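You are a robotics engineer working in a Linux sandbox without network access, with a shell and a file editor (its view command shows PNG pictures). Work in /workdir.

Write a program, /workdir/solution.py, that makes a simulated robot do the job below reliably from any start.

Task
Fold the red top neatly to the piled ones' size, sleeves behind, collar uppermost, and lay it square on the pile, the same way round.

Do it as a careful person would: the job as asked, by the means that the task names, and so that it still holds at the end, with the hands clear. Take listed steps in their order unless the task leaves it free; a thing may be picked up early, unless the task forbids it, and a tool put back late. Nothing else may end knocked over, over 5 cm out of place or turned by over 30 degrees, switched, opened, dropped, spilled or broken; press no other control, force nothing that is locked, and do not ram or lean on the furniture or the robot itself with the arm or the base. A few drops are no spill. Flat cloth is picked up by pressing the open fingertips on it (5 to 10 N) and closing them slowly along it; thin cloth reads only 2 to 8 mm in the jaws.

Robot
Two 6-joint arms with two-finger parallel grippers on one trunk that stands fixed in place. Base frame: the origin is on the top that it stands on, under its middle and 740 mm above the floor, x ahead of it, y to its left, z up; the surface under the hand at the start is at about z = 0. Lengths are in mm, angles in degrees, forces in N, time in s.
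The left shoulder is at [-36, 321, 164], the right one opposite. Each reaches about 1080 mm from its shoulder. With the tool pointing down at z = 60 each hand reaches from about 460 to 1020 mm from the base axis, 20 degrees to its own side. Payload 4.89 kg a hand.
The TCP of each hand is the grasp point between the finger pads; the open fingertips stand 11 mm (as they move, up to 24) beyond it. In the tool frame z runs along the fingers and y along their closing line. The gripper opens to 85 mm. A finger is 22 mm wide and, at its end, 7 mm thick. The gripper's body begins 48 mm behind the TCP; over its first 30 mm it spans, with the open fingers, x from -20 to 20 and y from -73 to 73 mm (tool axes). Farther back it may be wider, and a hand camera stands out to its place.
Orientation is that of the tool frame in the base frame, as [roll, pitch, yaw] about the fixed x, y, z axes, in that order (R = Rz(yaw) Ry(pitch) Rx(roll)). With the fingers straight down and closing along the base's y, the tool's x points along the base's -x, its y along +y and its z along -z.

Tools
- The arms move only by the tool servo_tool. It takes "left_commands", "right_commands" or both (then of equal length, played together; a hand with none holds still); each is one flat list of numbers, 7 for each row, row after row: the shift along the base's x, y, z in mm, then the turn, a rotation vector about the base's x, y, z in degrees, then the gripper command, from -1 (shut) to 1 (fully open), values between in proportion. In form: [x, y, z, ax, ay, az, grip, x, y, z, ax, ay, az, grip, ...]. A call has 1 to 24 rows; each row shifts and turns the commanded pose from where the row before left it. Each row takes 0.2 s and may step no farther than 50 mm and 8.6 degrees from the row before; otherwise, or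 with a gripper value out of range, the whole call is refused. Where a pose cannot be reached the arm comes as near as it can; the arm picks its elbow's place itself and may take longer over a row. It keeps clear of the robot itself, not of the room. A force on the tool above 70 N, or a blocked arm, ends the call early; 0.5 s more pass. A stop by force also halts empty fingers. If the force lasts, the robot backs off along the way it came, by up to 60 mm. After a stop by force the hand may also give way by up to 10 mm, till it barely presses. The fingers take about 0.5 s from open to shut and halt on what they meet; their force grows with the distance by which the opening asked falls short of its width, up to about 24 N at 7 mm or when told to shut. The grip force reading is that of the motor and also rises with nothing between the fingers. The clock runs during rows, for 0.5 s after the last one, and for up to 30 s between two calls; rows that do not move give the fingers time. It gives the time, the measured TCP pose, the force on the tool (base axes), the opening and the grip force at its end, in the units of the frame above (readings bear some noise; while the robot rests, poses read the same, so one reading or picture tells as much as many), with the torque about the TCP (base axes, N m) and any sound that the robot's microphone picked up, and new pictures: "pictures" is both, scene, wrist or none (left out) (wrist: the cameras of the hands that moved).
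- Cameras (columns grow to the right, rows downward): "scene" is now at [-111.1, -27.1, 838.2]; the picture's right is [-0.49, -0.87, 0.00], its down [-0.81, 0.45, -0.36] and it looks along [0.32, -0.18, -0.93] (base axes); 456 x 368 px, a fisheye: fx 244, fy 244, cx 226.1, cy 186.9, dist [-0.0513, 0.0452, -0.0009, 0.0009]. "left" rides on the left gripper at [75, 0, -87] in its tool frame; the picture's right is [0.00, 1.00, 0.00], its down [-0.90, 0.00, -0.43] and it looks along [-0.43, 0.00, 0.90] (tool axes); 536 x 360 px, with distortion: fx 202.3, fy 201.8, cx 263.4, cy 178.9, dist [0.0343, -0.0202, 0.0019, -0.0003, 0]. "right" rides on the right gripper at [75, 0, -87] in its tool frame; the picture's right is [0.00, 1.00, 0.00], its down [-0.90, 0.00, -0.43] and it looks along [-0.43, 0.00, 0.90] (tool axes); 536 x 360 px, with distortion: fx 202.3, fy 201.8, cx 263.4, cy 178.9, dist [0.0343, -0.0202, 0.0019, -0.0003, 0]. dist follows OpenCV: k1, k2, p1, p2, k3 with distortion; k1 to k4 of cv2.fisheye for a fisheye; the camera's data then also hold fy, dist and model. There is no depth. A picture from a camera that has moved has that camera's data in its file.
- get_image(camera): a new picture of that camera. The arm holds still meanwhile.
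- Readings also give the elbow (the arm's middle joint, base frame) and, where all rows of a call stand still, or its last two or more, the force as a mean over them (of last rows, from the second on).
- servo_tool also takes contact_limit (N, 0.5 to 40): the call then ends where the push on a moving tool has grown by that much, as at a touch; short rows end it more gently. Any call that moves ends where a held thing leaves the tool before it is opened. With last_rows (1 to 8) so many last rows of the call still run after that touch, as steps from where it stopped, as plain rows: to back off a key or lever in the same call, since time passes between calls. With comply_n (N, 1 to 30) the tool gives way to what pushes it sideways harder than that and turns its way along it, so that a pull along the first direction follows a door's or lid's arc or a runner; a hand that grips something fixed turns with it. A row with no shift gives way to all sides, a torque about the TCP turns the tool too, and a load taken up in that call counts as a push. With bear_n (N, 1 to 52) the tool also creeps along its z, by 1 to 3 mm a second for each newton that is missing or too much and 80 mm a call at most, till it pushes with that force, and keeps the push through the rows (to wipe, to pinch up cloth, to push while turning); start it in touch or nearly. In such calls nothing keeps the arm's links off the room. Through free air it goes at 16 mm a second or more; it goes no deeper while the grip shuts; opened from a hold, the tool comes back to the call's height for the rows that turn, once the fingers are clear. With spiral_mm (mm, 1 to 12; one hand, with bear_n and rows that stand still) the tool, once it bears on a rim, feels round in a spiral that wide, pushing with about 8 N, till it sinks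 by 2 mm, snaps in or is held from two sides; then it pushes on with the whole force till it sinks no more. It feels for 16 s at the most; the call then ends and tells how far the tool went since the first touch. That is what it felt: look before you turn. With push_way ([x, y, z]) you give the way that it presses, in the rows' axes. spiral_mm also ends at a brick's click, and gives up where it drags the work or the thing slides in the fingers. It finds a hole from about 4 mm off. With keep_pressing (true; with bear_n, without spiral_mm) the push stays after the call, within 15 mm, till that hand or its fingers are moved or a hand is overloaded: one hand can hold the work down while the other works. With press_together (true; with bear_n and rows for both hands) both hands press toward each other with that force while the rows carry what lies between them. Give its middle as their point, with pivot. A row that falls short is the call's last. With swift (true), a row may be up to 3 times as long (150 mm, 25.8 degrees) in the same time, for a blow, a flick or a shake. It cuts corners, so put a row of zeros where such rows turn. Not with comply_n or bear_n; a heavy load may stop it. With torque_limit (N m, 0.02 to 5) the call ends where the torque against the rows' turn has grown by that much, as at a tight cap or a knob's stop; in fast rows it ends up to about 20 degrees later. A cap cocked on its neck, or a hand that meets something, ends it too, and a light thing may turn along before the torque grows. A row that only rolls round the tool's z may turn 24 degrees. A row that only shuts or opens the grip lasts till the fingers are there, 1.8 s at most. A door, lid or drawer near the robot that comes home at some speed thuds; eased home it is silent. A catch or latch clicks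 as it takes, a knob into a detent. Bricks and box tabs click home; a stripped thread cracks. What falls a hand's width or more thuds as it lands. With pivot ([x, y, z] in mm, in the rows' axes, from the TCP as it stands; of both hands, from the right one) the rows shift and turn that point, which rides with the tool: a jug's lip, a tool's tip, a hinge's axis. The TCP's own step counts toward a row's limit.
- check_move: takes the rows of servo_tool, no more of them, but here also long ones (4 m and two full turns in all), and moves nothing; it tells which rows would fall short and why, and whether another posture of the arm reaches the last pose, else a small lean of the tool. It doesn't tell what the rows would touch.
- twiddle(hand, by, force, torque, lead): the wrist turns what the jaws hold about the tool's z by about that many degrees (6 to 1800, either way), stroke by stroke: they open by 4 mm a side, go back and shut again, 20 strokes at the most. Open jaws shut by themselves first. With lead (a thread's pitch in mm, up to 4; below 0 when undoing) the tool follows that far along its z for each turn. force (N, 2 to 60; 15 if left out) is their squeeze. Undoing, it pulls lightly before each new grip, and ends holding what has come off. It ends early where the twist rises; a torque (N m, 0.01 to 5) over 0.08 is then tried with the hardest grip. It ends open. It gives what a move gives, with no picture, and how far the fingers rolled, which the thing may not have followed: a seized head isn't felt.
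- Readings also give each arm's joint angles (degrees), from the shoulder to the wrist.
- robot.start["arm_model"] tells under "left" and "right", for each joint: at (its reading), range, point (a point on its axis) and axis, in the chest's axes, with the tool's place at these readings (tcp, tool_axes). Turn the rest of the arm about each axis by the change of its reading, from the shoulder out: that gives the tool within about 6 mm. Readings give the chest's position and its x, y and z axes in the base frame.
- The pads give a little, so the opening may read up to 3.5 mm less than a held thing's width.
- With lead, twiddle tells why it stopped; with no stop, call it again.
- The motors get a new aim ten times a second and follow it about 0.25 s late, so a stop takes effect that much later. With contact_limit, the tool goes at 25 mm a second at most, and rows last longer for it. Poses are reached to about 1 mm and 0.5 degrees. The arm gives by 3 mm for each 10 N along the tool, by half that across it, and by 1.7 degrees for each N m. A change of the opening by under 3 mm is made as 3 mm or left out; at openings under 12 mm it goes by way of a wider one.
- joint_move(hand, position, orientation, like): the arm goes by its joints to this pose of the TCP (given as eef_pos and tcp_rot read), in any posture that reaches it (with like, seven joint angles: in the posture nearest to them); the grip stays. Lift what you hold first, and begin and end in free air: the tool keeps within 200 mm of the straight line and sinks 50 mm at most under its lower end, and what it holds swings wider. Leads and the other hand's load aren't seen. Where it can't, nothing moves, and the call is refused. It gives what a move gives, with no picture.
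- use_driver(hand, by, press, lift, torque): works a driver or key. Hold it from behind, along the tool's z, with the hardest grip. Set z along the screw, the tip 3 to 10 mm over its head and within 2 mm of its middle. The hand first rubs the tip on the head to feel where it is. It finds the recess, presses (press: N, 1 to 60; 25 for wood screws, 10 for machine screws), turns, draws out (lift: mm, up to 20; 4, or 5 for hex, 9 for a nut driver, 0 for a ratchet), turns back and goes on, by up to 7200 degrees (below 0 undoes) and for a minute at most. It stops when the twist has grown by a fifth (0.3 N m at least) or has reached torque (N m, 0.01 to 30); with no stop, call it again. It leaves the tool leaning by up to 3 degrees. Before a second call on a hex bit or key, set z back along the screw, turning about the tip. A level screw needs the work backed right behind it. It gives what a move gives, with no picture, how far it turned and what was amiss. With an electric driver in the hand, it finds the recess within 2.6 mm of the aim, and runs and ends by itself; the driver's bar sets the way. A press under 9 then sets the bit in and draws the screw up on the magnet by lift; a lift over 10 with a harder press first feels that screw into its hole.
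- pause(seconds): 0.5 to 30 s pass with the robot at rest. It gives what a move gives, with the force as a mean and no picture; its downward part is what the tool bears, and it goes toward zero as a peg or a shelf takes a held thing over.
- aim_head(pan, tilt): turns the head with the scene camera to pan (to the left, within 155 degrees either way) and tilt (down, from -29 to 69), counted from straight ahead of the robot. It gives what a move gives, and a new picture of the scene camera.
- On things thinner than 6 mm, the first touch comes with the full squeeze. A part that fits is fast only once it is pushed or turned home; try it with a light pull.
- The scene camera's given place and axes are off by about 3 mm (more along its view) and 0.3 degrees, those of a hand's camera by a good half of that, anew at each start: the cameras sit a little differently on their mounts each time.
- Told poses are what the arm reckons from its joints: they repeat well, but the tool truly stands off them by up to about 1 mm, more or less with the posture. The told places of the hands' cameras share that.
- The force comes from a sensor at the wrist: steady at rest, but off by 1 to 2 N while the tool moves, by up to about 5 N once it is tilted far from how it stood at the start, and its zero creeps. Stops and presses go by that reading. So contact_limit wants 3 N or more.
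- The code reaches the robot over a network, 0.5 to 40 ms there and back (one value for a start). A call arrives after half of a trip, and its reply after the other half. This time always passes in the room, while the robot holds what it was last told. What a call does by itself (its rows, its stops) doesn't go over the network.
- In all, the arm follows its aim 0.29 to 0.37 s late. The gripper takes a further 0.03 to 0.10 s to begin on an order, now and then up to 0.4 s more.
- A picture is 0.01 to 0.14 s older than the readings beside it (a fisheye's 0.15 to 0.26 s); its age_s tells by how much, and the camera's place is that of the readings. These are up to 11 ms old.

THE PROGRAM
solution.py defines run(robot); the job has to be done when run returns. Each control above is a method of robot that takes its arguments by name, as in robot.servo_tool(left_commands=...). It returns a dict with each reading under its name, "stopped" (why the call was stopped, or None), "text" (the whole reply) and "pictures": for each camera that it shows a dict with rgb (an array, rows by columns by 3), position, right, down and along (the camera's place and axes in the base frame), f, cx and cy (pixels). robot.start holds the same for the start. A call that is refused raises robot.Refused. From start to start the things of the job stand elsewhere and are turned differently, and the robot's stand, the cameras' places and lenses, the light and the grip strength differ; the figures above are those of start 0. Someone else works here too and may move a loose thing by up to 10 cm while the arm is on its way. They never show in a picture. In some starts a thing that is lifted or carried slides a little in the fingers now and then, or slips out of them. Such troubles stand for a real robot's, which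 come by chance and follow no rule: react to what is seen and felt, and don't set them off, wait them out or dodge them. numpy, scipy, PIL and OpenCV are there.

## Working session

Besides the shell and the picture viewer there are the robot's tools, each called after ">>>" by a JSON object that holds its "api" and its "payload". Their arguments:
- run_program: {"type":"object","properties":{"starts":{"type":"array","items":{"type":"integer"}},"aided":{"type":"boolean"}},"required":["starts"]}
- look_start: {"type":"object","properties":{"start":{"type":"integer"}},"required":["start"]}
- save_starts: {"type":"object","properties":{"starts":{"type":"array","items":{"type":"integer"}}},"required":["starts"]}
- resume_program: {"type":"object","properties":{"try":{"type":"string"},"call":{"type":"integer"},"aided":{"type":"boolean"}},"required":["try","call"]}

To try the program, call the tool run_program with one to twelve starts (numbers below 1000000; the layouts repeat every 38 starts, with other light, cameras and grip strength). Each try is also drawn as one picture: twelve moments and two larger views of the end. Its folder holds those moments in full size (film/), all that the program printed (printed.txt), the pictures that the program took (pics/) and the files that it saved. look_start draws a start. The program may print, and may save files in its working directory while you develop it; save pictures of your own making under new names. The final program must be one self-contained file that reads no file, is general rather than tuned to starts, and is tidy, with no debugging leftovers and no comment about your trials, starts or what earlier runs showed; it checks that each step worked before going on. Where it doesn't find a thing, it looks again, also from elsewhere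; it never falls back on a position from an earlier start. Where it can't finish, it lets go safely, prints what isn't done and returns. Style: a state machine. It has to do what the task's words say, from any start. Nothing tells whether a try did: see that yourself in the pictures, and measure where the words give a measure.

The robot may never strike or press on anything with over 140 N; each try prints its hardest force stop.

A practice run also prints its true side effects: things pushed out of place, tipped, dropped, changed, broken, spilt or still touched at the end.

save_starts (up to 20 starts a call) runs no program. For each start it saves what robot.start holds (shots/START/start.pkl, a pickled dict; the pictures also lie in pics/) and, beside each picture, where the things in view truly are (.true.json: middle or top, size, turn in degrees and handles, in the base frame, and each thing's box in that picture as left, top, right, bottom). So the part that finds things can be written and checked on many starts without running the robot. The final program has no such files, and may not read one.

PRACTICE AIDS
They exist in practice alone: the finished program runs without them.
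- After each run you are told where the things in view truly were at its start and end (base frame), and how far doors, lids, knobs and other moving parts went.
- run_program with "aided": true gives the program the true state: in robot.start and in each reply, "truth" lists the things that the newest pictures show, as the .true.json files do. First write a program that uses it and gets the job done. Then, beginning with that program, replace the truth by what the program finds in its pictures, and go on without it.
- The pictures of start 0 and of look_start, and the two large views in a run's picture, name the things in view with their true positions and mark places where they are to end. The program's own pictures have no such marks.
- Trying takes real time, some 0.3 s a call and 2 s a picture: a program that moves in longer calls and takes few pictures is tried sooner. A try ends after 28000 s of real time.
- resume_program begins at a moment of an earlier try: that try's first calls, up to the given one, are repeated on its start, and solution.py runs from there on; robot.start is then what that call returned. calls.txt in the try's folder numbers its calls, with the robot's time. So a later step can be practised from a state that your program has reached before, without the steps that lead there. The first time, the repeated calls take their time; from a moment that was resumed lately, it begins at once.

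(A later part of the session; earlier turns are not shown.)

```bash
cd /workdir && sed -n 1,330p src/d_job.py
```

```text
# ---------------------------------------------------------------- the job

HEM_GRIP = 21.0                  # from a hem corner to the middle of the pinch
SLEEVE_REACH = 350.0             # from the middle of the body to the pinch on a sleeve, at the least
TOP_CREASE, HEM_CREASE = 94.0, 88.0  # from the middle of the body to where a side is folded
SHOULDER_GRIP, FOLD_GRIP = 66.0, 62.0  # from the middle of the body to the hands
FOLD_BITE = 40.0                 # how far from the fold the folded top is pinched
SIZE_LIMIT, STICK_OUT_LIMIT = 25.0, 15.0
TRIES, PINCHES = 8, 3


def natural_side(frame):
    """+1 if the left hand works best on the frame's left, else -1."""
    return 1 if toward(frame.heading + 90) @ toward(80) > 0 else -1


def hem_hand(frame):
    """The hand that works best at the near end of the frame while the other works at the far end."""
    return LEFT if frame.axes[0] @ toward(80) < 0 else RIGHT


def patch(along, across, room, weight=1.0):
    """Needs of free space for a rectangle."""
    return [(a, c, room, weight) for a in np.linspace(*along, 6) for c in np.linspace(*across, 4)]


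def abreast(frame, along, half, height=0.0, **details):
    """Both hands side by side, closing along the frame; the left one at `half` across it."""
    return {hand: Way(at(frame.place(along, SIDE[hand] * half), height), frame.heading + 90, **details)
            for hand in HANDS}


def edge_grip(xy, inward, width):
    """A pinch whose inner fingertip stays at `xy` while the outer one scoops up the cloth's edge."""
    slide = width / 2 * toward(inward)
    return Way(at(xy - slide, 0.5), inward + 90, LEVEL, width, slide=slide)


def end_grips(sheet, mask, frame, start, half, bite, width):
    """Pinches side by side at the end of the cloth that lies ahead of `start`, and how far along they shut."""
    across = np.array([SIDE[hand] * half for hand in HANDS])
    alongs = np.median([end_edge(sheet, mask, frame, start, across + off) for off in (-6, 0, 6)], 0) - bite
    return {hand: edge_grip(frame.place(along, off), frame.heading + 180, width)
            for hand, along, off in zip(HANDS, alongs, across)}, alongs.mean()


def paired(start, moves):
    """Tracks that carry cloth between both hands, which turn with the line that joins them.

    `start` and `moves` are poses of both hands; the line never turns through the way in which the arms would cross."""
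    def line(pose):
        span = pose[LEFT].point - pose[RIGHT].point
        return np.r_[(pose[LEFT].point + pose[RIGHT].point) / 2, length(span) / 2, wrap(heading(span), 80)]

    tracks = {hand: [start[hand]] for hand in HANDS}
    for before, after in zip([start, *moves], moves):
        parts = 1 + int(abs(line(after)[4] - line(before)[4]) / 25)
        for part in range(1, parts + 1):
            *middle, half, angle = line(before) + (line(after) - line(before)) * part / parts
            for hand in HANDS:
                way = after[hand] if part == parts else Way(None, 0, speed=after[hand].speed, rows=0)
                tracks[hand].append(replace(way, point=middle + at(SIDE[hand] * half * toward(angle), 0),
                                            yaw=start[hand].yaw + angle - line(start)[4]))
    return tracks


def sweep(frame, half, steps, floor=0.0):
    """Poses of both hands, passed without a stop, from (along, height, speed)."""
    return [abreast(frame, along, half, floor + height, speed=speed, rows=0) for along, height, speed in steps]


def side_tracks(body, side, corner, cuff, high):
    """The tracks that lay a hem corner over and pull that side's sleeve across, at the height `high`."""
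    def way(along, across, height, yaw, speed):
        return Way(at(body.place(along, side * across), height), yaw, speed=speed, rows=0)

    along, across = body.local(corner.point[:2] + corner.slide) * [1, side]
    flap = across - HEM_CREASE
    pull = np.sqrt((SLEEVE_REACH - TOP_CREASE) ** 2 - high ** 2) - TOP_CREASE - 12
    steps = (((along, across, 8), (body.local(cuff.point)[0] - 50, 135, 130), 15, 60),
             ((along, across, 14), (320, 50, 215), 70, 60),
             ((along - 8, HEM_CREASE - flap / 5, flap + 25), (235, 74 - pull, high / 2 + 130), 110, 50),
             ((along - 10, HEM_CREASE - flap - 12, 12), (185, -pull, high), 120, 30))
    corners = [way(*place, corner.yaw, speed) for place, _, _, speed in steps]
    corners[-1].liked = -30 * side * body.axes[1]
    return [corner] + corners, [cuff] + [way(*place, cuff.yaw - side * turn, speed) for _, place, turn, speed in steps]


class Job:
    """The state machine: each state does one step, checks it and names the next."""

    def __init__(self, robot):
        self.room = Room()
        self.arms = Arms(robot, self.room)
        self.places, self.chosen = None, {}
        self.spindle = None
        self.side = 1           # of the lane, for the left hand
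        self.holder = RIGHT     # the hand that took hold last
        self.hang = 0.0         # the length of cloth between the hands
        self.passes = 0
        self.open_sides = []    # of the body, still to be folded in
        self.laid = self.body = self.package = None

    # ---- where the steps are done

    def place(self, name, *arguments, **options):
        if name not in self.chosen:
            self.chosen[name], cost = self.places.choose(*arguments, **options)
            note('place', name, self.chosen[name].origin, self.chosen[name].heading, round(cost))  #D
        return self.chosen[name]

    def trail_place(self):
        """Where the holding hand trails the cloth's free end onto the table, in sight and in reach of the other."""
        holder = self.holder
        return self.place(
            'trail ' + holder, patch((-50, 140), (-50, 50), 45) + patch((140, 300), (-50, 50), 20, 0.2),
            90 * SIDE[holder] + np.arange(-37.5, 31, 7.5),
            lambda frame: [{OTHER[holder]: Way(at(frame.place(along), height), frame.heading, LEVEL, 60)}
                           for along, height in ((0, 0), (0, 60), (150, 0))]
            + [{holder: Way(at(frame.place(along), height), frame.heading, ANY)}
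               for along, height in ((-150, 780), (380, 350), (380, 530))],
            lambda xy, angle: (length(xy - [180, -110 * SIDE[holder]]) / 70) ** 2, tries=4)

    def hem_place(self):
        """Where the hem is set down from the cuffs; the frame heads toward the hands."""
        return self.place(
            'hem', patch((-15, 130), (-145, 145), 55, 0.5) + patch((130, 240), (-240, 240), 10, 0.15),
            np.r_[150:211:10.0, -30:31:10.0],
            lambda frame: [abreast(frame, 10, 120 * natural_side(frame), lean=LEVEL, width=45),
                           abreast(frame, -60, 445 * natural_side(frame), 400),
                           abreast(frame, 120, 445 * natural_side(frame), 170),
                           abreast(frame, 210, 175 * natural_side(frame), 65)],
            lambda xy, angle: 6.0 * (toward(angle)[0] > 0))

    def lane(self):
        """Where the top is laid flat; the frame runs from the hem to the collar."""
        if 'lane' not in self.chosen:
            self.chosen['lane'] = self.choose_lane(self.side)[0]
        return self.chosen['lane']

    def choose_lane(self, side):
        def poses(frame):
            low = hem_hand(frame)
            return [abreast(frame, 20, 120 * side, 22), abreast(frame, 40, 120 * side, 100),
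                    abreast(frame, 580, 120 * side, 540), abreast(frame, 105, SHOULDER_GRIP * side, 30),
                    abreast(frame, 290, FOLD_GRIP * side, lean=LEVEL, width=60),
                    abreast(frame, BODY_LENGTH - 15, SHOULDER_GRIP * side, lean=LEVEL, width=40),
                    *({low: edge_grip(frame.place(22, 126 * edge), frame.heading - 90 * edge, 36).raised(height),
                       OTHER[low]: Way(at(frame.place(480, 130 * edge), height), frame.heading, LEVEL, 64)}
                      for edge in (1, -1) for height in (0, 60))]

        lane, cost = self.places.choose(
            patch((0, 120), (-142, 142), 25) + patch((120, BODY_LENGTH), (-165, 165), 12, 0.7)
            + patch((BODY_LENGTH, 490), (-165, 165), 22, 0.5),
            [angle for angle in np.arange(-180, 180, 7.5) if natural_side(Frame(np.zeros(2), angle)) == side],
            poses, tries=10)
        note('place lane', side, lane.origin, lane.heading, round(cost))  #D
        return lane, cost

    # ---- looking

    def close_view(self, frame, along, across, distance, step=2.0, height=3.0):
        """A sheet of a part of the table from a free hand's camera, filled in from the head's."""
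        arms = self.arms
        hand = LEFT if RIGHT in arms.holding else RIGHT
        wide = across[1] - across[0] > along[1] - along[0]
        goals = {hand: arms.view(hand, at(frame.place(np.mean(along), np.mean(across)), height), distance,
                                 frame.heading + (0 if wide else 90))}
        arms.travel(goals if arms.holding else {**goals, LEFT: arms.rest(LEFT)}, 'both')
        along, across = (np.add(span, [-70 * step, 70 * step]) for span in (along, across))
        return Sheet(arms, hand, frame, along, across, step, height).filled_from(
            Sheet(arms, 'scene', frame, along, across, step, height))

    def look_at_pile(self):
        """Find the pile anew, and which way its collar points."""
        arms, room = self.arms, self.room
        sheet = overview(arms, 42)
        if sheet.area(sheet.blue()) < 9000:
            raise Setback('the pile is not to be seen')
        frame = fit_rectangle(sheet, sheet.blue(), 0)[0]
        for distance, turn in ((270, 0), (220, 90)):
            sheet = self.close_view(frame.moved(turn=turn), (-100, 100), (-101, 101), distance, 1.0, 42)
            pile, clearness = find_pile(sheet, frame.heading)
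            note('pile', pile, 1000 * clearness)  #D
            snap('pile', sheet)  #D
            if clearness > 0.012:
                room.pile = pile
                return
        raise Setback('the collar of the pile is not to be seen')

    def watch_pile(self):
        """If the head sees that the pile has been moved, choose the places of work anew."""
        pile, sheet = self.room.pile, overview(self.arms, 42)
        mask = sheet.blue()
        if sheet.area(mask) > 0.85 * pile.length * pile.width and np.mean(pile.distance(sheet.xy[mask]) > 20) > 0.05:
            pile.frame = fit_rectangle(sheet, mask, pile.frame.heading)[0]
            note('PILE MOVED', pile)  #D
            self.places, self.chosen = Places(self.room), {}

    def flat_view(self, frame):
        """The top that lies in the lane."""
        sheet = self.close_view(frame, (0, 500), (-170, 170), 420)
        snap('flat', sheet)  #D
        return sheet, sheet.red()

    def crease(self, side):
        """How far from the middle a side is creased, at the armpit and at the shoulder."""
        along, across = (220, 370), sorted((side * 50, side * 150))
        sheet = Sheet(self.arms, 'scene', self.body, along, across, 2, 8)
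        if sheet.seen.mean() < 0.97:
            sheet = self.close_view(self.body, along, across, 270, 1.5, 8)
        edges = 56 + side_edges(sheet, sheet.red(), self.body.moved(across=56 * side), np.arange(230, 361, 10.0))[int(side < 0)]
        snap('crease', sheet if sheet.step < 2 else Sheet(self.arms, 'scene', self.body, (0, 450), (-250, 250), 2, 8))  #D
        note('   edges', sheet.step, edges)  #D
        return np.array([np.median(edges[:5]), np.median(edges[-5:])])

    # ---- states: getting ready

    def survey(self):
        """Find the table's edges and what stands in the way of the shoulders."""
        arms, room = self.arms, self.room
        arms.park()
        for pan in (-12, 15, -40):
            arms.aim_head(pan, 69)
            room.edges = find_edges(overview(arms))
            if len(room.edges) >= 2:
                break
        else:
            raise Setback('the edges of the table are not to be seen')
        self.look_for_spindle()
        return self.clear_shoulder if room.pan_limit[LEFT] < 70 else self.choose_places

    def look_for_spindle(self):
        self.spindle = find_spindle(overview(self.arms, 15))
        self.room.pan_limit = {hand: pan_limit(hand, self.spindle) for hand in HANDS}
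        note('spindle', self.spindle, self.room.pan_limit)  #D

    def clear_shoulder(self):
        """The left shoulder would knock the brush stand: slide that a little farther off, by its spindle."""
        arms = self.arms
        away = self.spindle - ARM_BASE[:2]
        shift = at(away * ((SHOULDER_SWEEP + 21) / length(away) - 1), 0)
        grip = Way(at(self.spindle - 10 * toward(-10), 41), 170.0, 40 * toward(-10), 46.0, 25)
        moved = replace(grip, point=grip.point + shift, width=0, speed=12)
        arms.travel({LEFT: Way(at(ARM_BASE[:2] + 450 * toward(50), 330), 0.0, (0.0, 0.0), OPEN),
                     RIGHT: grip.raised(125)})
        grip, moved = (replace(way, yaw=arms.here[RIGHT].yaw) for way in (grip, moved))
        arms.run({RIGHT: [grip, replace(grip, width=0)]}, 'both')
        if 4 < arms.opening(RIGHT) < 20:
            arms.run({RIGHT: [moved]})
        opened = replace(arms.here[RIGHT], width=34, speed=48)
        arms.run({RIGHT: [opened, opened.raised(125)]})
        arms.park(pictures='scene')
        self.look_for_spindle()
        return self.choose_places

    def choose_places(self):
        """Read the pile, and see which hand will have to hold which side of the top there."""
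        self.look_at_pile()
        self.places, self.chosen = Places(self.room), {}
        pile, options = self.room.pile, []
        for side in (1, -1):
            cost = sum(plan_tracks(self.room, {hand: [way] for hand, way in pose.items()}, flips=(0, 180)).cost
                       for pose in sweep(pile.frame, -FOLD_GRIP * side, ((135, 145, 48), (-63, 16, 48)), pile.height))
            if not options or cost < options[0][0]:
                lane, cramp = self.choose_lane(side)
                options.append((cost + cramp, side, lane))
            note('side cost', side, cost)  #D
        _, self.side, self.chosen['lane'] = min(options)
        note('side', self.side)  #D
        return self.take_heap

    # ---- states: shaking out

    def take_heap(self):
        """Pinch an outlying end of the heap."""
        arms, pile = self.arms, self.room.pile
        arms.park(pictures='scene')
        self.watch_pile()
        sheet = overview(arms, 12)
        mask = sheet.red()
        if sheet.area(mask) < 6000:
            raise Setback('the red top is not to be seen')
        border, peaks, _ = find_corners(sheet, mask)
        points = sheet.xy[mask]
        middle = points.mean(0)
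        ends = sorted(border[peaks], key=lambda end: -length(end - middle))[:4] + [points[length(points - middle).argmin()]]
        options = []
        for end in ends:
            near = points[length(points - end) < 45].mean(0)
            grip = Way(at(near, 2 if pile.distance(near) > 0 else pile.height + 3), heading(near - end), LEVEL, 60)
            options += [(hand, grip, 8 * (SIDE[hand] != self.side) - length(end - middle) / 4) for hand in HANDS]
        self.holder, self.passes = arms.pinch_any(options, (0, 180, 60, -60)), 0
        return self.hand_over

    def hand_over(self):
        """Let the cloth hang, trail its lowest end onto the table and pinch that with the other hand."""
        arms, holder, taker = self.arms, self.holder, OTHER[self.holder]
        place = self.trail_place()
        if taker in arms.holding:
            start = arms.here[holder]
            arms.carry({holder: [start.raised(max(220 - start.point[2], 1), lean=FREE, speed=80)]})
            self.bring_over_table(place.place(150), 0.5)
            arms.run({taker: [replace(arms.here[taker], width=60)]})
        arms.park([taker])
        height = 530 if self.passes else 350
        for _ in range(3):
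            self.trail(place, height)
            sheet = Sheet(arms, 'scene', place, (-200, 480), (-190, 190), 3, 3)
            mask = sheet.red()
            grip, way, end = find_tip(sheet, mask, place.place(900)) if mask.any() else (None, None, place.place(210))
            snap('tip', sheet, grip is not None and [grip, end] or None)  #D
            note('tip', place.local(end), grip is not None and round(wrap(way - place.heading)), 'height', height)  #D
            if -60 < place.local(end)[0] < 190:
                break
            height = np.clip(height + 40 - place.local(end)[0], 120, 720)
        else:
            raise Setback('the end of the cloth is not to be seen')
        self.hang = length(end - arms.here[holder].point[:2]) + height - 10
        note('hang', self.hang)  #D
        self.holder = arms.pinch_any([(taker, Way(at(grip, 1), way, LEVEL, 64), 0)])
        self.passes += 1
        if self.passes > 6:
            raise Setback('the cuffs were not found')
        return self.stretch if self.passes > 1 and self.hang > 700 else self.hand_over

    def trail(self, place, height):
        """Lift the cloth high, and come down on a slant so that its end trails on the table."""
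```

```bash
cd /workdir && sed -n 331,640p src/d_job.py; cat src/z_dev.py; cat dev/exp.py
```

```text
        arms = self.arms
        start = arms.here[self.holder]
        arms.follow(min((arms.plan_on({self.holder: [
            start.raised(max(110 - start.point[2], 1), lean=ANY, speed=80, rows=0),
            Way(at((start.point[:2] + 2 * place.place(120)) / 3, max(450, start.point[2])), start.yaw + turn / 2, ANY,
                speed=90, rows=0),
            Way(at(place.place(-150), 780), start.yaw + turn, ANY, speed=90),
            Way(at(place.place(-150), 779), start.yaw + turn, ANY, rows=2),
            Way(at(place.place(380), height), start.yaw + turn, ANY, speed=60),
            Way(at(place.place(380), height - 1), start.yaw + turn, ANY, rows=2)]}) for turn in (0, -80, 80)),
            key=lambda plan: plan.cost), 'scene')

    def bring_over_table(self, middle, share):
        """Draw the hands that hold cloth toward a place, so that nothing falls beside the table."""
        arms = self.arms
        tracks = {}
        for hand in arms.holding:
            way = arms.here[hand]
            offset = way.point[:2] - middle
            if length(offset) > 200:
                tracks[hand] = [replace(way, point=at(middle + offset * max(share, 180 / length(offset)), way.point[2]),
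                                        lean=ANY, speed=90)]
        if tracks:
            with contextlib.suppress(NoRoom):
                arms.carry(tracks)

    def stretch(self):
        """Pull the cuffs apart so that the body hangs out, and set its hem down flat."""
        arms = self.arms
        self.laid = place = self.hem_place()
        side = natural_side(place)
        yaw = {hand: wrap(place.heading + 90, arms.here[hand].yaw, 180) for hand in HANDS}
        sideways = at(place.axes[1], 0)

        def tracks(frame, moves):
            return {hand: [replace(abreast(frame, along, side * wide, height, speed=speed, rows=0)[hand], yaw=yaw[hand])
                           for along, wide, height, speed in moves] for hand in HANDS}

        def tension():
            return side * (arms.force(RIGHT) - arms.force(LEFT)) @ sideways / 2

        half = np.clip(self.hang / 2 - 85, 290, 345)
        arms.carry({hand: [arms.here[hand].raised(max(200 - arms.here[hand].point[2], 1), lean=ANY, speed=70, rows=0), *ways]
                    for hand, ways in tracks(place, [(-40, half, 470, 80)]).items()})
        slack = tension()
        while half < 450 and tension() - slack < 2.2:
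            half += 26 if tension() - slack < 0.9 else 13
            arms.carry(tracks(place, [(-40, half, 470, 30)]))
            note('   pull', 2 * half, tension() - slack)  #D
        offset, width, depth = find_hanging_body(arms.look('scene'), at(place.place(-40), 470), sideways)
        note('taut', 2 * half, 'slack', slack, 'body', offset, width, depth)  #D
        if half < 375 or not 225 < width < 350 or not 190 < depth < 350:
            return self.hand_over
        plans = []
        for short, centring in ((0, 1), (30, 1), (55, 0.6)):
            down = tracks(place.moved(across=-centring * offset), [
                (-50, half, depth + 85, 60), (-30, half, depth + 25, 40), (60 - short / 3, half - 3, depth - 30, 35),
                (130 - short, half - 8, depth / 2 + 45, 35)])
            inward = tracks(place, [(180 - short / 2, 270, 130, 48), (210 - short / 2, 175, 65, 48)])
            plan = arms.plan_on({hand: down[hand] + inward[hand] for hand in HANDS})
            plans.append((plan.cost + short, plan))
            if plan.gap > 4:
                break
        arms.follow(min(plans, key=lambda option: option[0])[1])
        arms.release(HANDS, 55, ((0, 30), (0, 70)))
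        return self.take_hem

    def take_hem(self):
        """Pinch the hem's corners, let the top hang from them, and lay it flat in the lane."""
        arms, place = self.arms, self.laid
        sheet = self.close_view(place, (-90, 150), (-200, 200), 400)
        hem, width, misfit = find_hem(sheet, sheet.red()) or (place, 0, np.inf)
        note('hem', hem.origin, round(hem.heading), round(width), misfit)  #D
        snap('hem', sheet, [hem.place(0, c * width / 2) for c in (-1, 1)])  #D
        if misfit > 14 or abs(wrap(hem.heading - place.heading)) > 45:
            raise Setback('the hem does not lie open')
        self.watch_pile()
        lane = self.lane()
        half = width / 2 - HEM_GRIP
        grips = abreast(hem, 10, natural_side(place) * half, 0.5, lean=LEVEL, width=42)
        across = self.side * (half + 1)
        lift = sweep(hem, natural_side(place) * half, ((40, 200, 60), (150, 560, 80)))
        lay = sweep(lane, across, ((400, 350, 35), (300, 275, 35), (20, 22, 40)))
        arms.follow(arms.pinch_for(
            (paired(grips, lift + [abreast(lane, far, across, 560, speed=70), abreast(lane, far - 5, across, 505, rows=3)]
                    + sweep(lane, across, (((far + 380) / 2, 415, 40),)) + lay), (620 - far) / 4)
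            for far in (620, 560, 500)))
        arms.release(HANDS, 30, ((-8, 28), (20, 85)), lane.axes[0])
        return self.read_face

    def read_face(self):
        """See that the top lies flat, and whether its back is up."""
        lane = self.lane()
        sheet, mask = self.flat_view(lane)
        left, right = np.median(side_edges(sheet, mask, lane, np.arange(50, 151, 10.0)), 1)
        waist = lane.moved(100, (left - right) / 2)
        neck, misfit = find_neck(sheet, mask, waist.moved(200))
        self.body = Frame(neck.origin, heading(neck.origin - waist.origin)).moved(-BODY_LENGTH)
        hem = np.median(end_edge(sheet, mask, self.body, 100, np.arange(-100, 101, 10.0), -1))
        note('neck', lane.local(neck.origin), neck.heading - lane.heading, 'misfit', misfit, 'hem', hem, 'width', left + right)  #D
        if misfit > 12 or abs(hem) > 42 or left + right < 250:
            raise Setback('the top does not lie flat')
        sheet = self.close_view(neck, (-70, 10), (-80, 80), 190, 1.0)
        mask = sheet.red()
        front = front_shows(sheet, mask, find_neck(sheet, mask, neck.moved(-90))[0])
        note('front', front, 'TRUE', true_front(self.body))  #D
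        snap('neck', sheet)  #D
        if SKIP_TURN: front = False  #D
        self.open_sides = [-1, 1]
        return self.turn_over if front else self.fold_side

    def cuff_grip(self, sheet, mask, side):
        """Where to pinch a cuff of the flat top; the sleeves trail beyond the shoulders."""
        body = self.body
        local = body.local(sheet.xy)
        sleeve = mask & (side * local[..., 1] > 60) & (local[..., 0] > 390 - 0.3 * np.maximum(abs(local[..., 1]) - 150, 0))
        if sheet.area(sleeve) < 1200:
            raise Setback('a cuff is not to be seen')
        grip, way, end = find_tip(sheet, sleeve, body.place(250, side * 150))
        note('cuff', side, body.local(grip), body.local(end), wrap(way - body.heading))  #D
        return Way(at(grip, 1), way, LEVEL, 64)

    def turn_over(self):
        """The front is up: begin again with each cuff in the other hand."""
        sheet, mask = self.flat_view(self.body)
        self.holder = self.arms.pinch_any([(hand, self.cuff_grip(sheet, mask, -self.side * SIDE[hand]), 0)
                                           for hand in HANDS])
        self.passes = 1
        return self.hand_over

    # ---- states: folding

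    def fold_side(self):
        """Fold one side over the back, by its hem corner and its cuff."""
        arms, body, side = self.arms, self.body, self.open_sides[0]
        sheet, mask = self.flat_view(body)
        edge = np.median(side_edges(sheet, mask, body, np.arange(30, 61, 5.0))[int(side < 0)])
        hem = np.median(end_edge(sheet, mask, body, 100, side * (edge - np.arange(15, 41, 5.0)), -1))
        note('corner', side, hem, edge)  #D
        if abs(edge - HEM_WIDTH / 2) > 35 or abs(hem) > 45:
            raise Setback('a corner of the hem does not lie flat')
        corner = edge_grip(body.place(hem + 22, side * (edge - 22)), body.heading - 90 * side, 36)
        cuff = self.cuff_grip(sheet, mask, side)
        low = hem_hand(body)
        arms.follow(arms.pinch_for(
            (dict(zip((low, OTHER[low]), side_tracks(body, side, corner, cuff, high))), high / 3) for high in (90, 170)))
        arms.release([low], 22, ((25, 32), (40, 110)), -side * body.axes[1])
        self.holder = OTHER[low]
        return self.draw_crease

    def draw_crease(self):
        """Pull the sleeve on across the back till the crease has rolled to its place."""
        arms, body, side, hand = self.arms, self.body, self.open_sides[0], self.holder
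        arms.park([OTHER[hand]], 'scene')
        for _ in range(4):
            armpit, shoulder = self.crease(side) - TOP_CREASE
            start = arms.here[hand]
            along, across = body.local(start.point) * [1, side]
            note('crease', side, armpit, shoulder, 'cuff', along, across, start.point[2])  #D
            if armpit < 4 and shoulder < 9:
                break
            shift = np.clip(2.5 * (armpit - shoulder), max(-35, 130 - along), min(35, 230 - along))
            gain = np.clip(armpit + 0.15 * shift, 0, 30)
            span = np.hypot(TOP_CREASE + armpit - across, start.point[2]) + gain
            plans = [(arms.plan_on({hand: [replace(start, lean=FREE, speed=22, point=at(body.place(
                along + shift, side * (TOP_CREASE + armpit - gain - np.sqrt(span ** 2 - high ** 2))), high))]}), high)
                for high in np.minimum(start.point[2] + [0, 50, 100], 210)]
            arms.follow(min(plans, key=lambda option: option[0].cost + option[1] / 8)[0], 'scene')
        return self.lay_sleeve

    def lay_sleeve(self):
        """Lay the sleeve across the back and down the other side, where the last pinch will hold it too."""
        arms, body, side, hand = self.arms, self.body, self.open_sides.pop(0), self.holder
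        arms.park([OTHER[hand]])
        start = arms.here[hand]
        steps = ((215, 95, 140, 0, 40), (195, 72, 115, 0.4, 35), (140, 62, 65, 0.8, 30), (90, 55, 18, 1, 30))
        arms.follow(min((arms.plan_on({hand: [
            Way(at(body.place(along, -side * across), height), start.yaw - side * share * turn, speed=speed, rows=0)
            for along, across, height, share, speed in steps]}) for turn in (55, 0)), key=lambda plan: plan.cost - 3 * (plan.ways[hand][-1].yaw != start.yaw)))
        arms.release([hand], 50)
        return self.fold_side if self.open_sides else self.fold_in_half

    def fold_in_half(self):
        """Draw the top by its shoulders to where the hands have room, and fold the collar onto the hem."""
        arms, pile = self.arms, self.room.pile
        sheet = self.close_view(self.body, (0, 420), (-130, 130), 350, 1.5)
        mask = sheet.red()
        snap('strip', sheet)  #D
        left, right = side_edges(sheet, mask, self.body, np.arange(40, 361, 10.0))
        note('sides', left[::2], right[::2])  #D
        if not pile.width - 40 < np.median(left + right) < pile.width + 35 or max(left + right) > pile.width + 55:
            raise Setback('the sides are not folded in as they should be')
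        body = self.body.moved(across=np.median(left - right) / 2)
        grips, start = end_grips(sheet, mask, body, 300, self.side * SHOULDER_GRIP, 24, 40)
        across, span = self.side * (SHOULDER_GRIP + 2), start - np.median(
            end_edge(sheet, mask, body, 100, np.arange(-80, 81, 10.0), -1))

        beyond = np.clip(380 - span, 0, 30)

        def fold_back(far, hem):
            return [abreast(body, far + share * (hem - far), across, height, speed=35, rows=0,
                            liked=-20 * body.axes[0] if share == 1 else None)
                    for share, height in ((0.25, 135), (0.55, 145), (0.85, 80), (1, 24))]

        plan = arms.pinch_for(
            (paired(grips, sweep(body, across, ((start + 5, 20, 20),)) + [abreast(body, far, across, 110, speed=30)]
                    + fold_back(far, far + 40 - span - beyond)), (470 - far) / 5) for far in (470, 440, 410, 380))
        drawn = next(i for i, way in enumerate(plan.ways[LEFT]) if i and way.rows)
        arms.follow(plan.part(0, drawn + 1), 'scene')
        far = body.local(arms.here[LEFT].point)[0]
        sheet = Sheet(arms, 'scene', body, (-60, 300), (-160, 160), 2, 5)
        hem = np.median(end_edge(sheet, sheet.red(), body, 200, np.arange(-80, 81, 10.0), -1))
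        note('drawn', far, 'span', span, 'hem', hem, 'expected', far + 40 - span)  #D
        snap('drawn', sheet)  #D
        if abs(far + 40 - span - hem) > 30:
            hem = far + 40 - span
        arms.carry({hand: ways[1:] for hand, ways in paired(arms.here, fold_back(far, hem - beyond)).items()})
        arms.release(HANDS, 24, ((14, 8), (24, 40), (24, 90)), -body.axes[0])
        self.package = body.moved(hem - beyond + 88)
        return self.lay_on_pile

    def lay_on_pile(self):
        """Carry the folded top by its fold, and lay it on the pile from the collar's end on."""
        arms = self.arms
        arms.park(pictures='scene')
        self.look_at_pile()
        pile = self.room.pile
        sheet = self.close_view(self.package, (-115, 115), (-116, 116), 350, 1.0, 12)
        mask = sheet.red()
        snap('package', sheet)  #D
        if not mask.any():
            raise Setback('the folded top is not to be seen')
        package, *size = fit_rectangle(sheet, mask, self.package.heading)
        note('package', self.package.local(package.origin), package.heading - self.package.heading, *size)  #D
        if max(abs(np.subtract(size, (pile.length, pile.width)))) > 45:
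            raise Setback('the folded top is not the size of the pile')
        grips, start = end_grips(sheet, mask, package, 0, self.side * FOLD_GRIP, FOLD_BITE, 60)
        across, goal = self.side * (FOLD_GRIP + 2), pile.frame.moved(turn=180)
        hang, end = 160, 77
        moves = sweep(package, across, ((start - 5, 60, 30), (start - 50, hang - 10, 35), (start - 40, hang + 85, 40)))
        moves += [abreast(goal, -135, across, pile.height + hang + 35, speed=40),
                  abreast(goal, -135, across, pile.height + hang - 15, speed=25, rows=3)]
        moves += sweep(goal, across, ((-65, hang - 25, 22), (0, hang - 58, 22), (end - 25, 58, 22)), pile.height)
        moves += [abreast(goal, end, across, pile.height + 16, speed=22, rows=0, liked=40 * goal.axes[0])]
        arms.follow(arms.pinch_for([(paired(grips, moves), 0)]))
        arms.release(HANDS, 32, ((20, 5), (40, 12), (45, 90)), goal.axes[0])
        return self.verify

    def verify(self):
        """Measure the top as it lies on the pile."""
        pile = self.room.pile
        sheet = self.close_view(pile.frame, (-110, 110), (-111, 111), 360, 1.0, pile.height + 8)
        mask = sheet.red()
        snap('final', sheet)  #D
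        self.arms.park()
        frame, *size = fit_rectangle(sheet, mask, pile.frame.heading)
        note('FINAL', pile.frame.local(frame.origin), frame.heading - pile.frame.heading, *size, 'over', overhang(sheet, mask, frame, size), overhang(sheet, mask, pile.frame, (pile.length, pile.width)), 'pile', pile.length, pile.width)  #D
        return None

    # ---- states: after a setback

    def let_go(self):
        """Put down whatever the hands hold, on the open table if it was lifted."""
        arms = self.arms
        try:
            if len(arms.holding) == 1 and self.places:
                self.holder, = arms.holding
                arms.park([OTHER[self.holder]])
                self.trail(self.trail_place(), 160)
            elif arms.holding and max(arms.here[hand].point[2] for hand in arms.holding) > 100:
                self.bring_over_table(self.trail_place().place(120), 0.3)
                arms.carry({hand: [arms.here[hand].raised(min(160 - arms.here[hand].point[2], -1), lean=ANY, speed=90)]
                            for hand in arms.holding})
        except Setback as trouble:
            print(f'let_go: {trouble}')
        arms.play({hand: [replace(arms.here[hand], width=max(arms.here[hand].width, 50))] for hand in HANDS})

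    def hang_again(self):
        """Go on from a hand that still holds the cloth."""
        if self.holder not in self.arms.holding:
            self.holder = OTHER[self.holder]
        self.passes = 0 if self.passes < 2 else 1
        return self.hand_over

    def start_over(self):
        self.let_go()
        return self.take_heap if self.places else self.survey

    def run(self):
        state, setbacks, misses = self.survey, 0, 0
        while state is not None:
            note('STATE', state.__name__); keep(self, state)  #D
            try:
                state, misses = state(), 0
            except Setback as trouble:
                print(f'{state.__name__}: {trouble}')
                misses += 1
                if isinstance(trouble, Miss) and misses < PINCHES:
                    continue
                setbacks += 1
                if setbacks >= TRIES:
                    self.let_go()
                    print('Not done: the top is not folded on the pile.')
                    return
                stuck = state == self.hand_over and not isinstance(trouble, Slip)
                state = self.hang_again if self.arms.holding and not stuck else self.start_over


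def run(robot):
    Job(robot).run()


# ================= dev only
import os, re, time, builtins, traceback, json
np.set_printoptions(precision=0, suppress=True, linewidth=250)
_log = open('log.txt', 'a')
_T = dict(t=0.0, real=time.time(), n=0, truth=None, snap=0)
def note(*a):
    builtins.print(*[re.sub(r'np\.float\d+|array', '', ('%.1f' % x if isinstance(x, (float, np.floating)) else str(x))) for x in a], file=_log, flush=True)
def print(*a): note('PRINT', *a); builtins.print(*a)
def _variant():
    m = re.search(r'(\d+)_start(\d+)', os.getcwd())
    if not m: return 0
    os.makedirs('/workdir/dev/var', exist_ok=True)
    return VARIANTS.get(int(m.group(2)), int(m.group(2)))
VARIANTS = {}
def snap(name, sheet, points=None):
    im = np.clip(sheet.rgb, 0, 255).astype(np.uint8)[:, :, ::-1].copy(); im[~sheet.seen] //= 2
    for p in (points if points is not None else []):
        a, c = sheet.frame.local(np.asarray(p)); cv2.circle(im, (int((c - sheet.across[0]) / sheet.step), int((a - sheet.along[0]) / sheet.step)), 3, (0, 255, 255), -1)
    _T['snap'] += 1
    base = 's%02d_%s' % (_T['snap'], name)
    cv2.imwrite(base + '.png', im[::-1, ::-1])
    np.savez_compressed(base + '.npz', tint=sheet.tint.astype(np.float16), rgb=sheet.rgb.astype(np.float16), seen=sheet.seen, on_table=sheet.on_table, along=sheet.along, across=sheet.across, frame=np.r_[sheet.frame.origin, sheet.frame.heading], truth=json.dumps(_T['truth']))
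def explain(arms, plan):
    if plan.gap > 5: return
    worst = (99,)
    L = {}
    for h in HANDS:
        ways = plan.ways.get(h, [arms.here[h]]); P = [w.pose() for w in ways]
        L[h] = posture(h, np.array([p[0] for p in P]), np.array([p[1] for p in P]))
    for h, ways in plan.ways.items():
        j, slack, links = L[h]; trunk = {n: np.float32(e)[:, :, None] for n, e in TRUNK.items()}
        G = {'joint': slack, 'room': arms.room.gap(h, j, links)}
        G.update({a + '-' + b: clearance(links, {**links, **trunk}, [(a, b)]) for a, b in SELF_PAIRS})
        G.update({a + '/' + b: clearance(links, L[OTHER[h]][2], [(a, b)], ARM_RADIUS) for a, b in ARM_PAIRS})
        for k, g in G.items():
            i = g.argmin()
            if g[i] < worst[0]: worst = (float(g[i]), k, h, int(i), len(g), ways[i].point, ways[i].lean, j[:, i])
    note('  plan', round(plan.cost), round(plan.gap), *worst)
def true_front(body):
    t = _T['truth']
    if not t: return 0
    c = np.array(t['own_corners']); d = body.axes[0]; e = (c[3] - c[2])[:2]
    return float(np.sign(d[0] * e[1] - d[1] * e[0]))
class TimeUp(Exception): pass
LIMIT = 215
SKIP_TURN = True
class _Proxy:
    def __init__(s, r): s.r = r; s.start = r.start; s.Refused = getattr(r, 'Refused', Exception)
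    def __getattr__(s, name):
        def call(**k):
            if _T['t'] > LIMIT: raise TimeUp()
            r = getattr(s.r, name)(**k); _T['n'] += 1; _T['t'] = r.get('time_s', _T['t'])
            if 'left_eef_pos' in r:
                ex = [l for l in r['text'].split('\n') if l and not re.match(r'(time_s|left_|right_|chest|head|(left|right) joints)', l)]
                ex = [l for l in ex if l != _T.get('ex')]
                for l in ex:
                    if 'hardest' in l: _T['ex'] = l
                rows = len(k.get('left_commands') or k.get('right_commands') or []) // 7
                note('#%d %s%d t=%.1f r=%d' % (_T['n'], name[:5], rows, r['time_s'], time.time() - _T['real']), *['%s w%.1f f%s' % (np.array(r[h + '_eef_pos']), r[h + '_width'], np.array(r[h + '_wrist_force'])) for h in HANDS], *ex)
            for t in r.get('truth') or []:
                if 'own_corners' in t:
                    _T['truth'] = t; note('      T', *[np.array(c) for c in t['own_corners']], 'neck', np.array(t['neck']), t['lies_open'])
            return r
        return call
import pickle
def keep(job, state):
    def plain(v):
        if isinstance(v, (Frame, Edge, Pile, Room, Way)): return (type(v).__name__, {k: plain(x) for k, x in v.__dict__.items()}, 0, 0, 0)
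        if isinstance(v, dict): return {k: plain(x) for k, x in v.items()}
        if isinstance(v, list): return [plain(x) for x in v]
        return v
    d = {k: v for k, v in job.__dict__.items() if k not in ('arms', 'view', 'places')}
    pickle.dump(plain([d, job.arms.here, job.arms.holding, state.__name__]), open('job_%06.1f_%s.pkl' % (_T['t'], state.__name__), 'wb'))
def load(job, path, poses=True):
    def rich(v):
        if isinstance(v, tuple) and len(v) == 5 and isinstance(v[0], str): return globals()[v[0]](**rich(v[1]))
        if isinstance(v, dict): return {k: rich(x) for k, x in v.items()}
        if isinstance(v, list): return [rich(x) for x in v]
        return v
    import glob
    d, here, job.arms.holding, name = rich(pickle.load(open(sorted(glob.glob('/workdir/runs/' + path))[-1], 'rb')))
    if poses: job.arms.here = here
    job.__dict__.update(d); job.arms.room = job.room; job.places = Places(job.room)
    return getattr(job, name)
def shots(job, name, frame, height, size=130):
    sheet = job.close_view(frame, (-size, size), (-size - 1, size + 1), 2.3 * size, 1.0, height); snap(name, sheet); return sheet
def run(robot):
    global VARIANT
    VARIANT = _variant()
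    try:
        job = Job(_Proxy(robot))
        if robot.start['time_s'] > 5:
            _T['t'] = robot.start['time_s']; globals()['LIMIT'] = 1e9
            exec(open('/workdir/dev/exp.py').read(), globals()); experiment(job)
        else: job.run()
    except TimeUp: note('TIME UP')
    except Exception: note(traceback.format_exc()); builtins.print('EXC')

def experiment(job):
    import glob
    m=re.search(r'start(\d+)',os.getcwd()).group(1)
    f=sorted(glob.glob('/workdir/runs/028_start%s/job*fold_side.pkl'%m))[int(os.environ.get('K',{'2':2,'22':2}.get(m,0)))]
    state=load(job,f[len('/workdir/runs/'):])
    while state:
        note('STATE',state.__name__); keep(job,state); state=state()
```

```bash
cd /workdir && cat dev/lg.py; ls runs | tail -8; python3 dev/lg.py 029 'STATE|PRINT|ASTRAY|crease|edges|front|sides|package|FINAL|  plan ' | cut -c1-220 | head -230
```

```text
import sys,re,glob
run=sys.argv[1]; pat=sys.argv[2]; before=int(sys.argv[3]) if len(sys.argv)>3 else 0; lim=int(sys.argv[4]) if len(sys.argv)>4 else 99
for d in sorted(glob.glob(f'/workdir/runs/{run}_start*'),key=lambda d:int(d.split('start')[1])):
    L=[l.rstrip() for l in open(d+'/log.txt') if not l.startswith('      T')]; out=[]; n=0
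    for i,l in enumerate(L):
        if re.search(pat,l) and n<lim:
            n+=1; out+= [j for j in range(max(i-before,0),i+1) if j not in out]
    if out:
        ls=[re.sub(r' +',' ',re.sub(r'(\d)\.([ \]])',r'\1\2',re.sub(r' r=\d+','',L[j])))[:200] for j in out]
        print(d.split('start')[1]+':',(' | ' if not before else '\n   ').join(ls))
028_start36
028_start8
029_start0
029_start1
029_start14
029_start2
029_start22
029_start26
0: STATE survey | STATE choose_places |  plan 2102 -97 -96.8 room left 0 9 [450 470 330] [0 0] [-27 -17 105 88 90 -27] | PRINT choose_places: the left hand finds no way | STATE start_over | STATE survey | STATE choose_pl
1: STATE survey | STATE clear_shoulder |  plan 400 -25 -25.1 wrist/upper right 13 15 [-83 275 166] [39 -7] [ 76 27 87 111 130 -95] | STATE choose_places | STATE take_heap | STATE hand_over | STATE hand_over | STATE stret
2: STATE survey | STATE clear_shoulder |  plan 364 -21 -21.0 wrist/upper right 14 16 [-111 307 166] [39 -7] [ 79 32 81 112 130 -91] | STATE choose_places | STATE take_heap | STATE hand_over | STATE hand_over | STATE stre
14: STATE survey | STATE choose_places | STATE take_heap | STATE hand_over | STATE hand_over | STATE stretch | STATE take_hem | STATE read_face | front True TRUE 1.0 | STATE fold_side | STATE draw_crease |  edges 1.5 [10
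22: STATE survey | STATE clear_shoulder |  plan 372 -22 -21.8 wrist/upper right 14 16 [-111 309 166] [39 -7] [ 79 32 81 112 130 -91] | STATE choose_places | STATE take_heap | STATE hand_over | STATE hand_over | STATE str
26: STATE survey | STATE clear_shoulder |  plan 333 -17 -17.4 wrist/upper right 14 16 [-115 307 166] [39 -7] [ 80 32 81 112 130 -91] | STATE choose_places | STATE take_heap | STATE hand_over | STATE hand_over | STATE str
```

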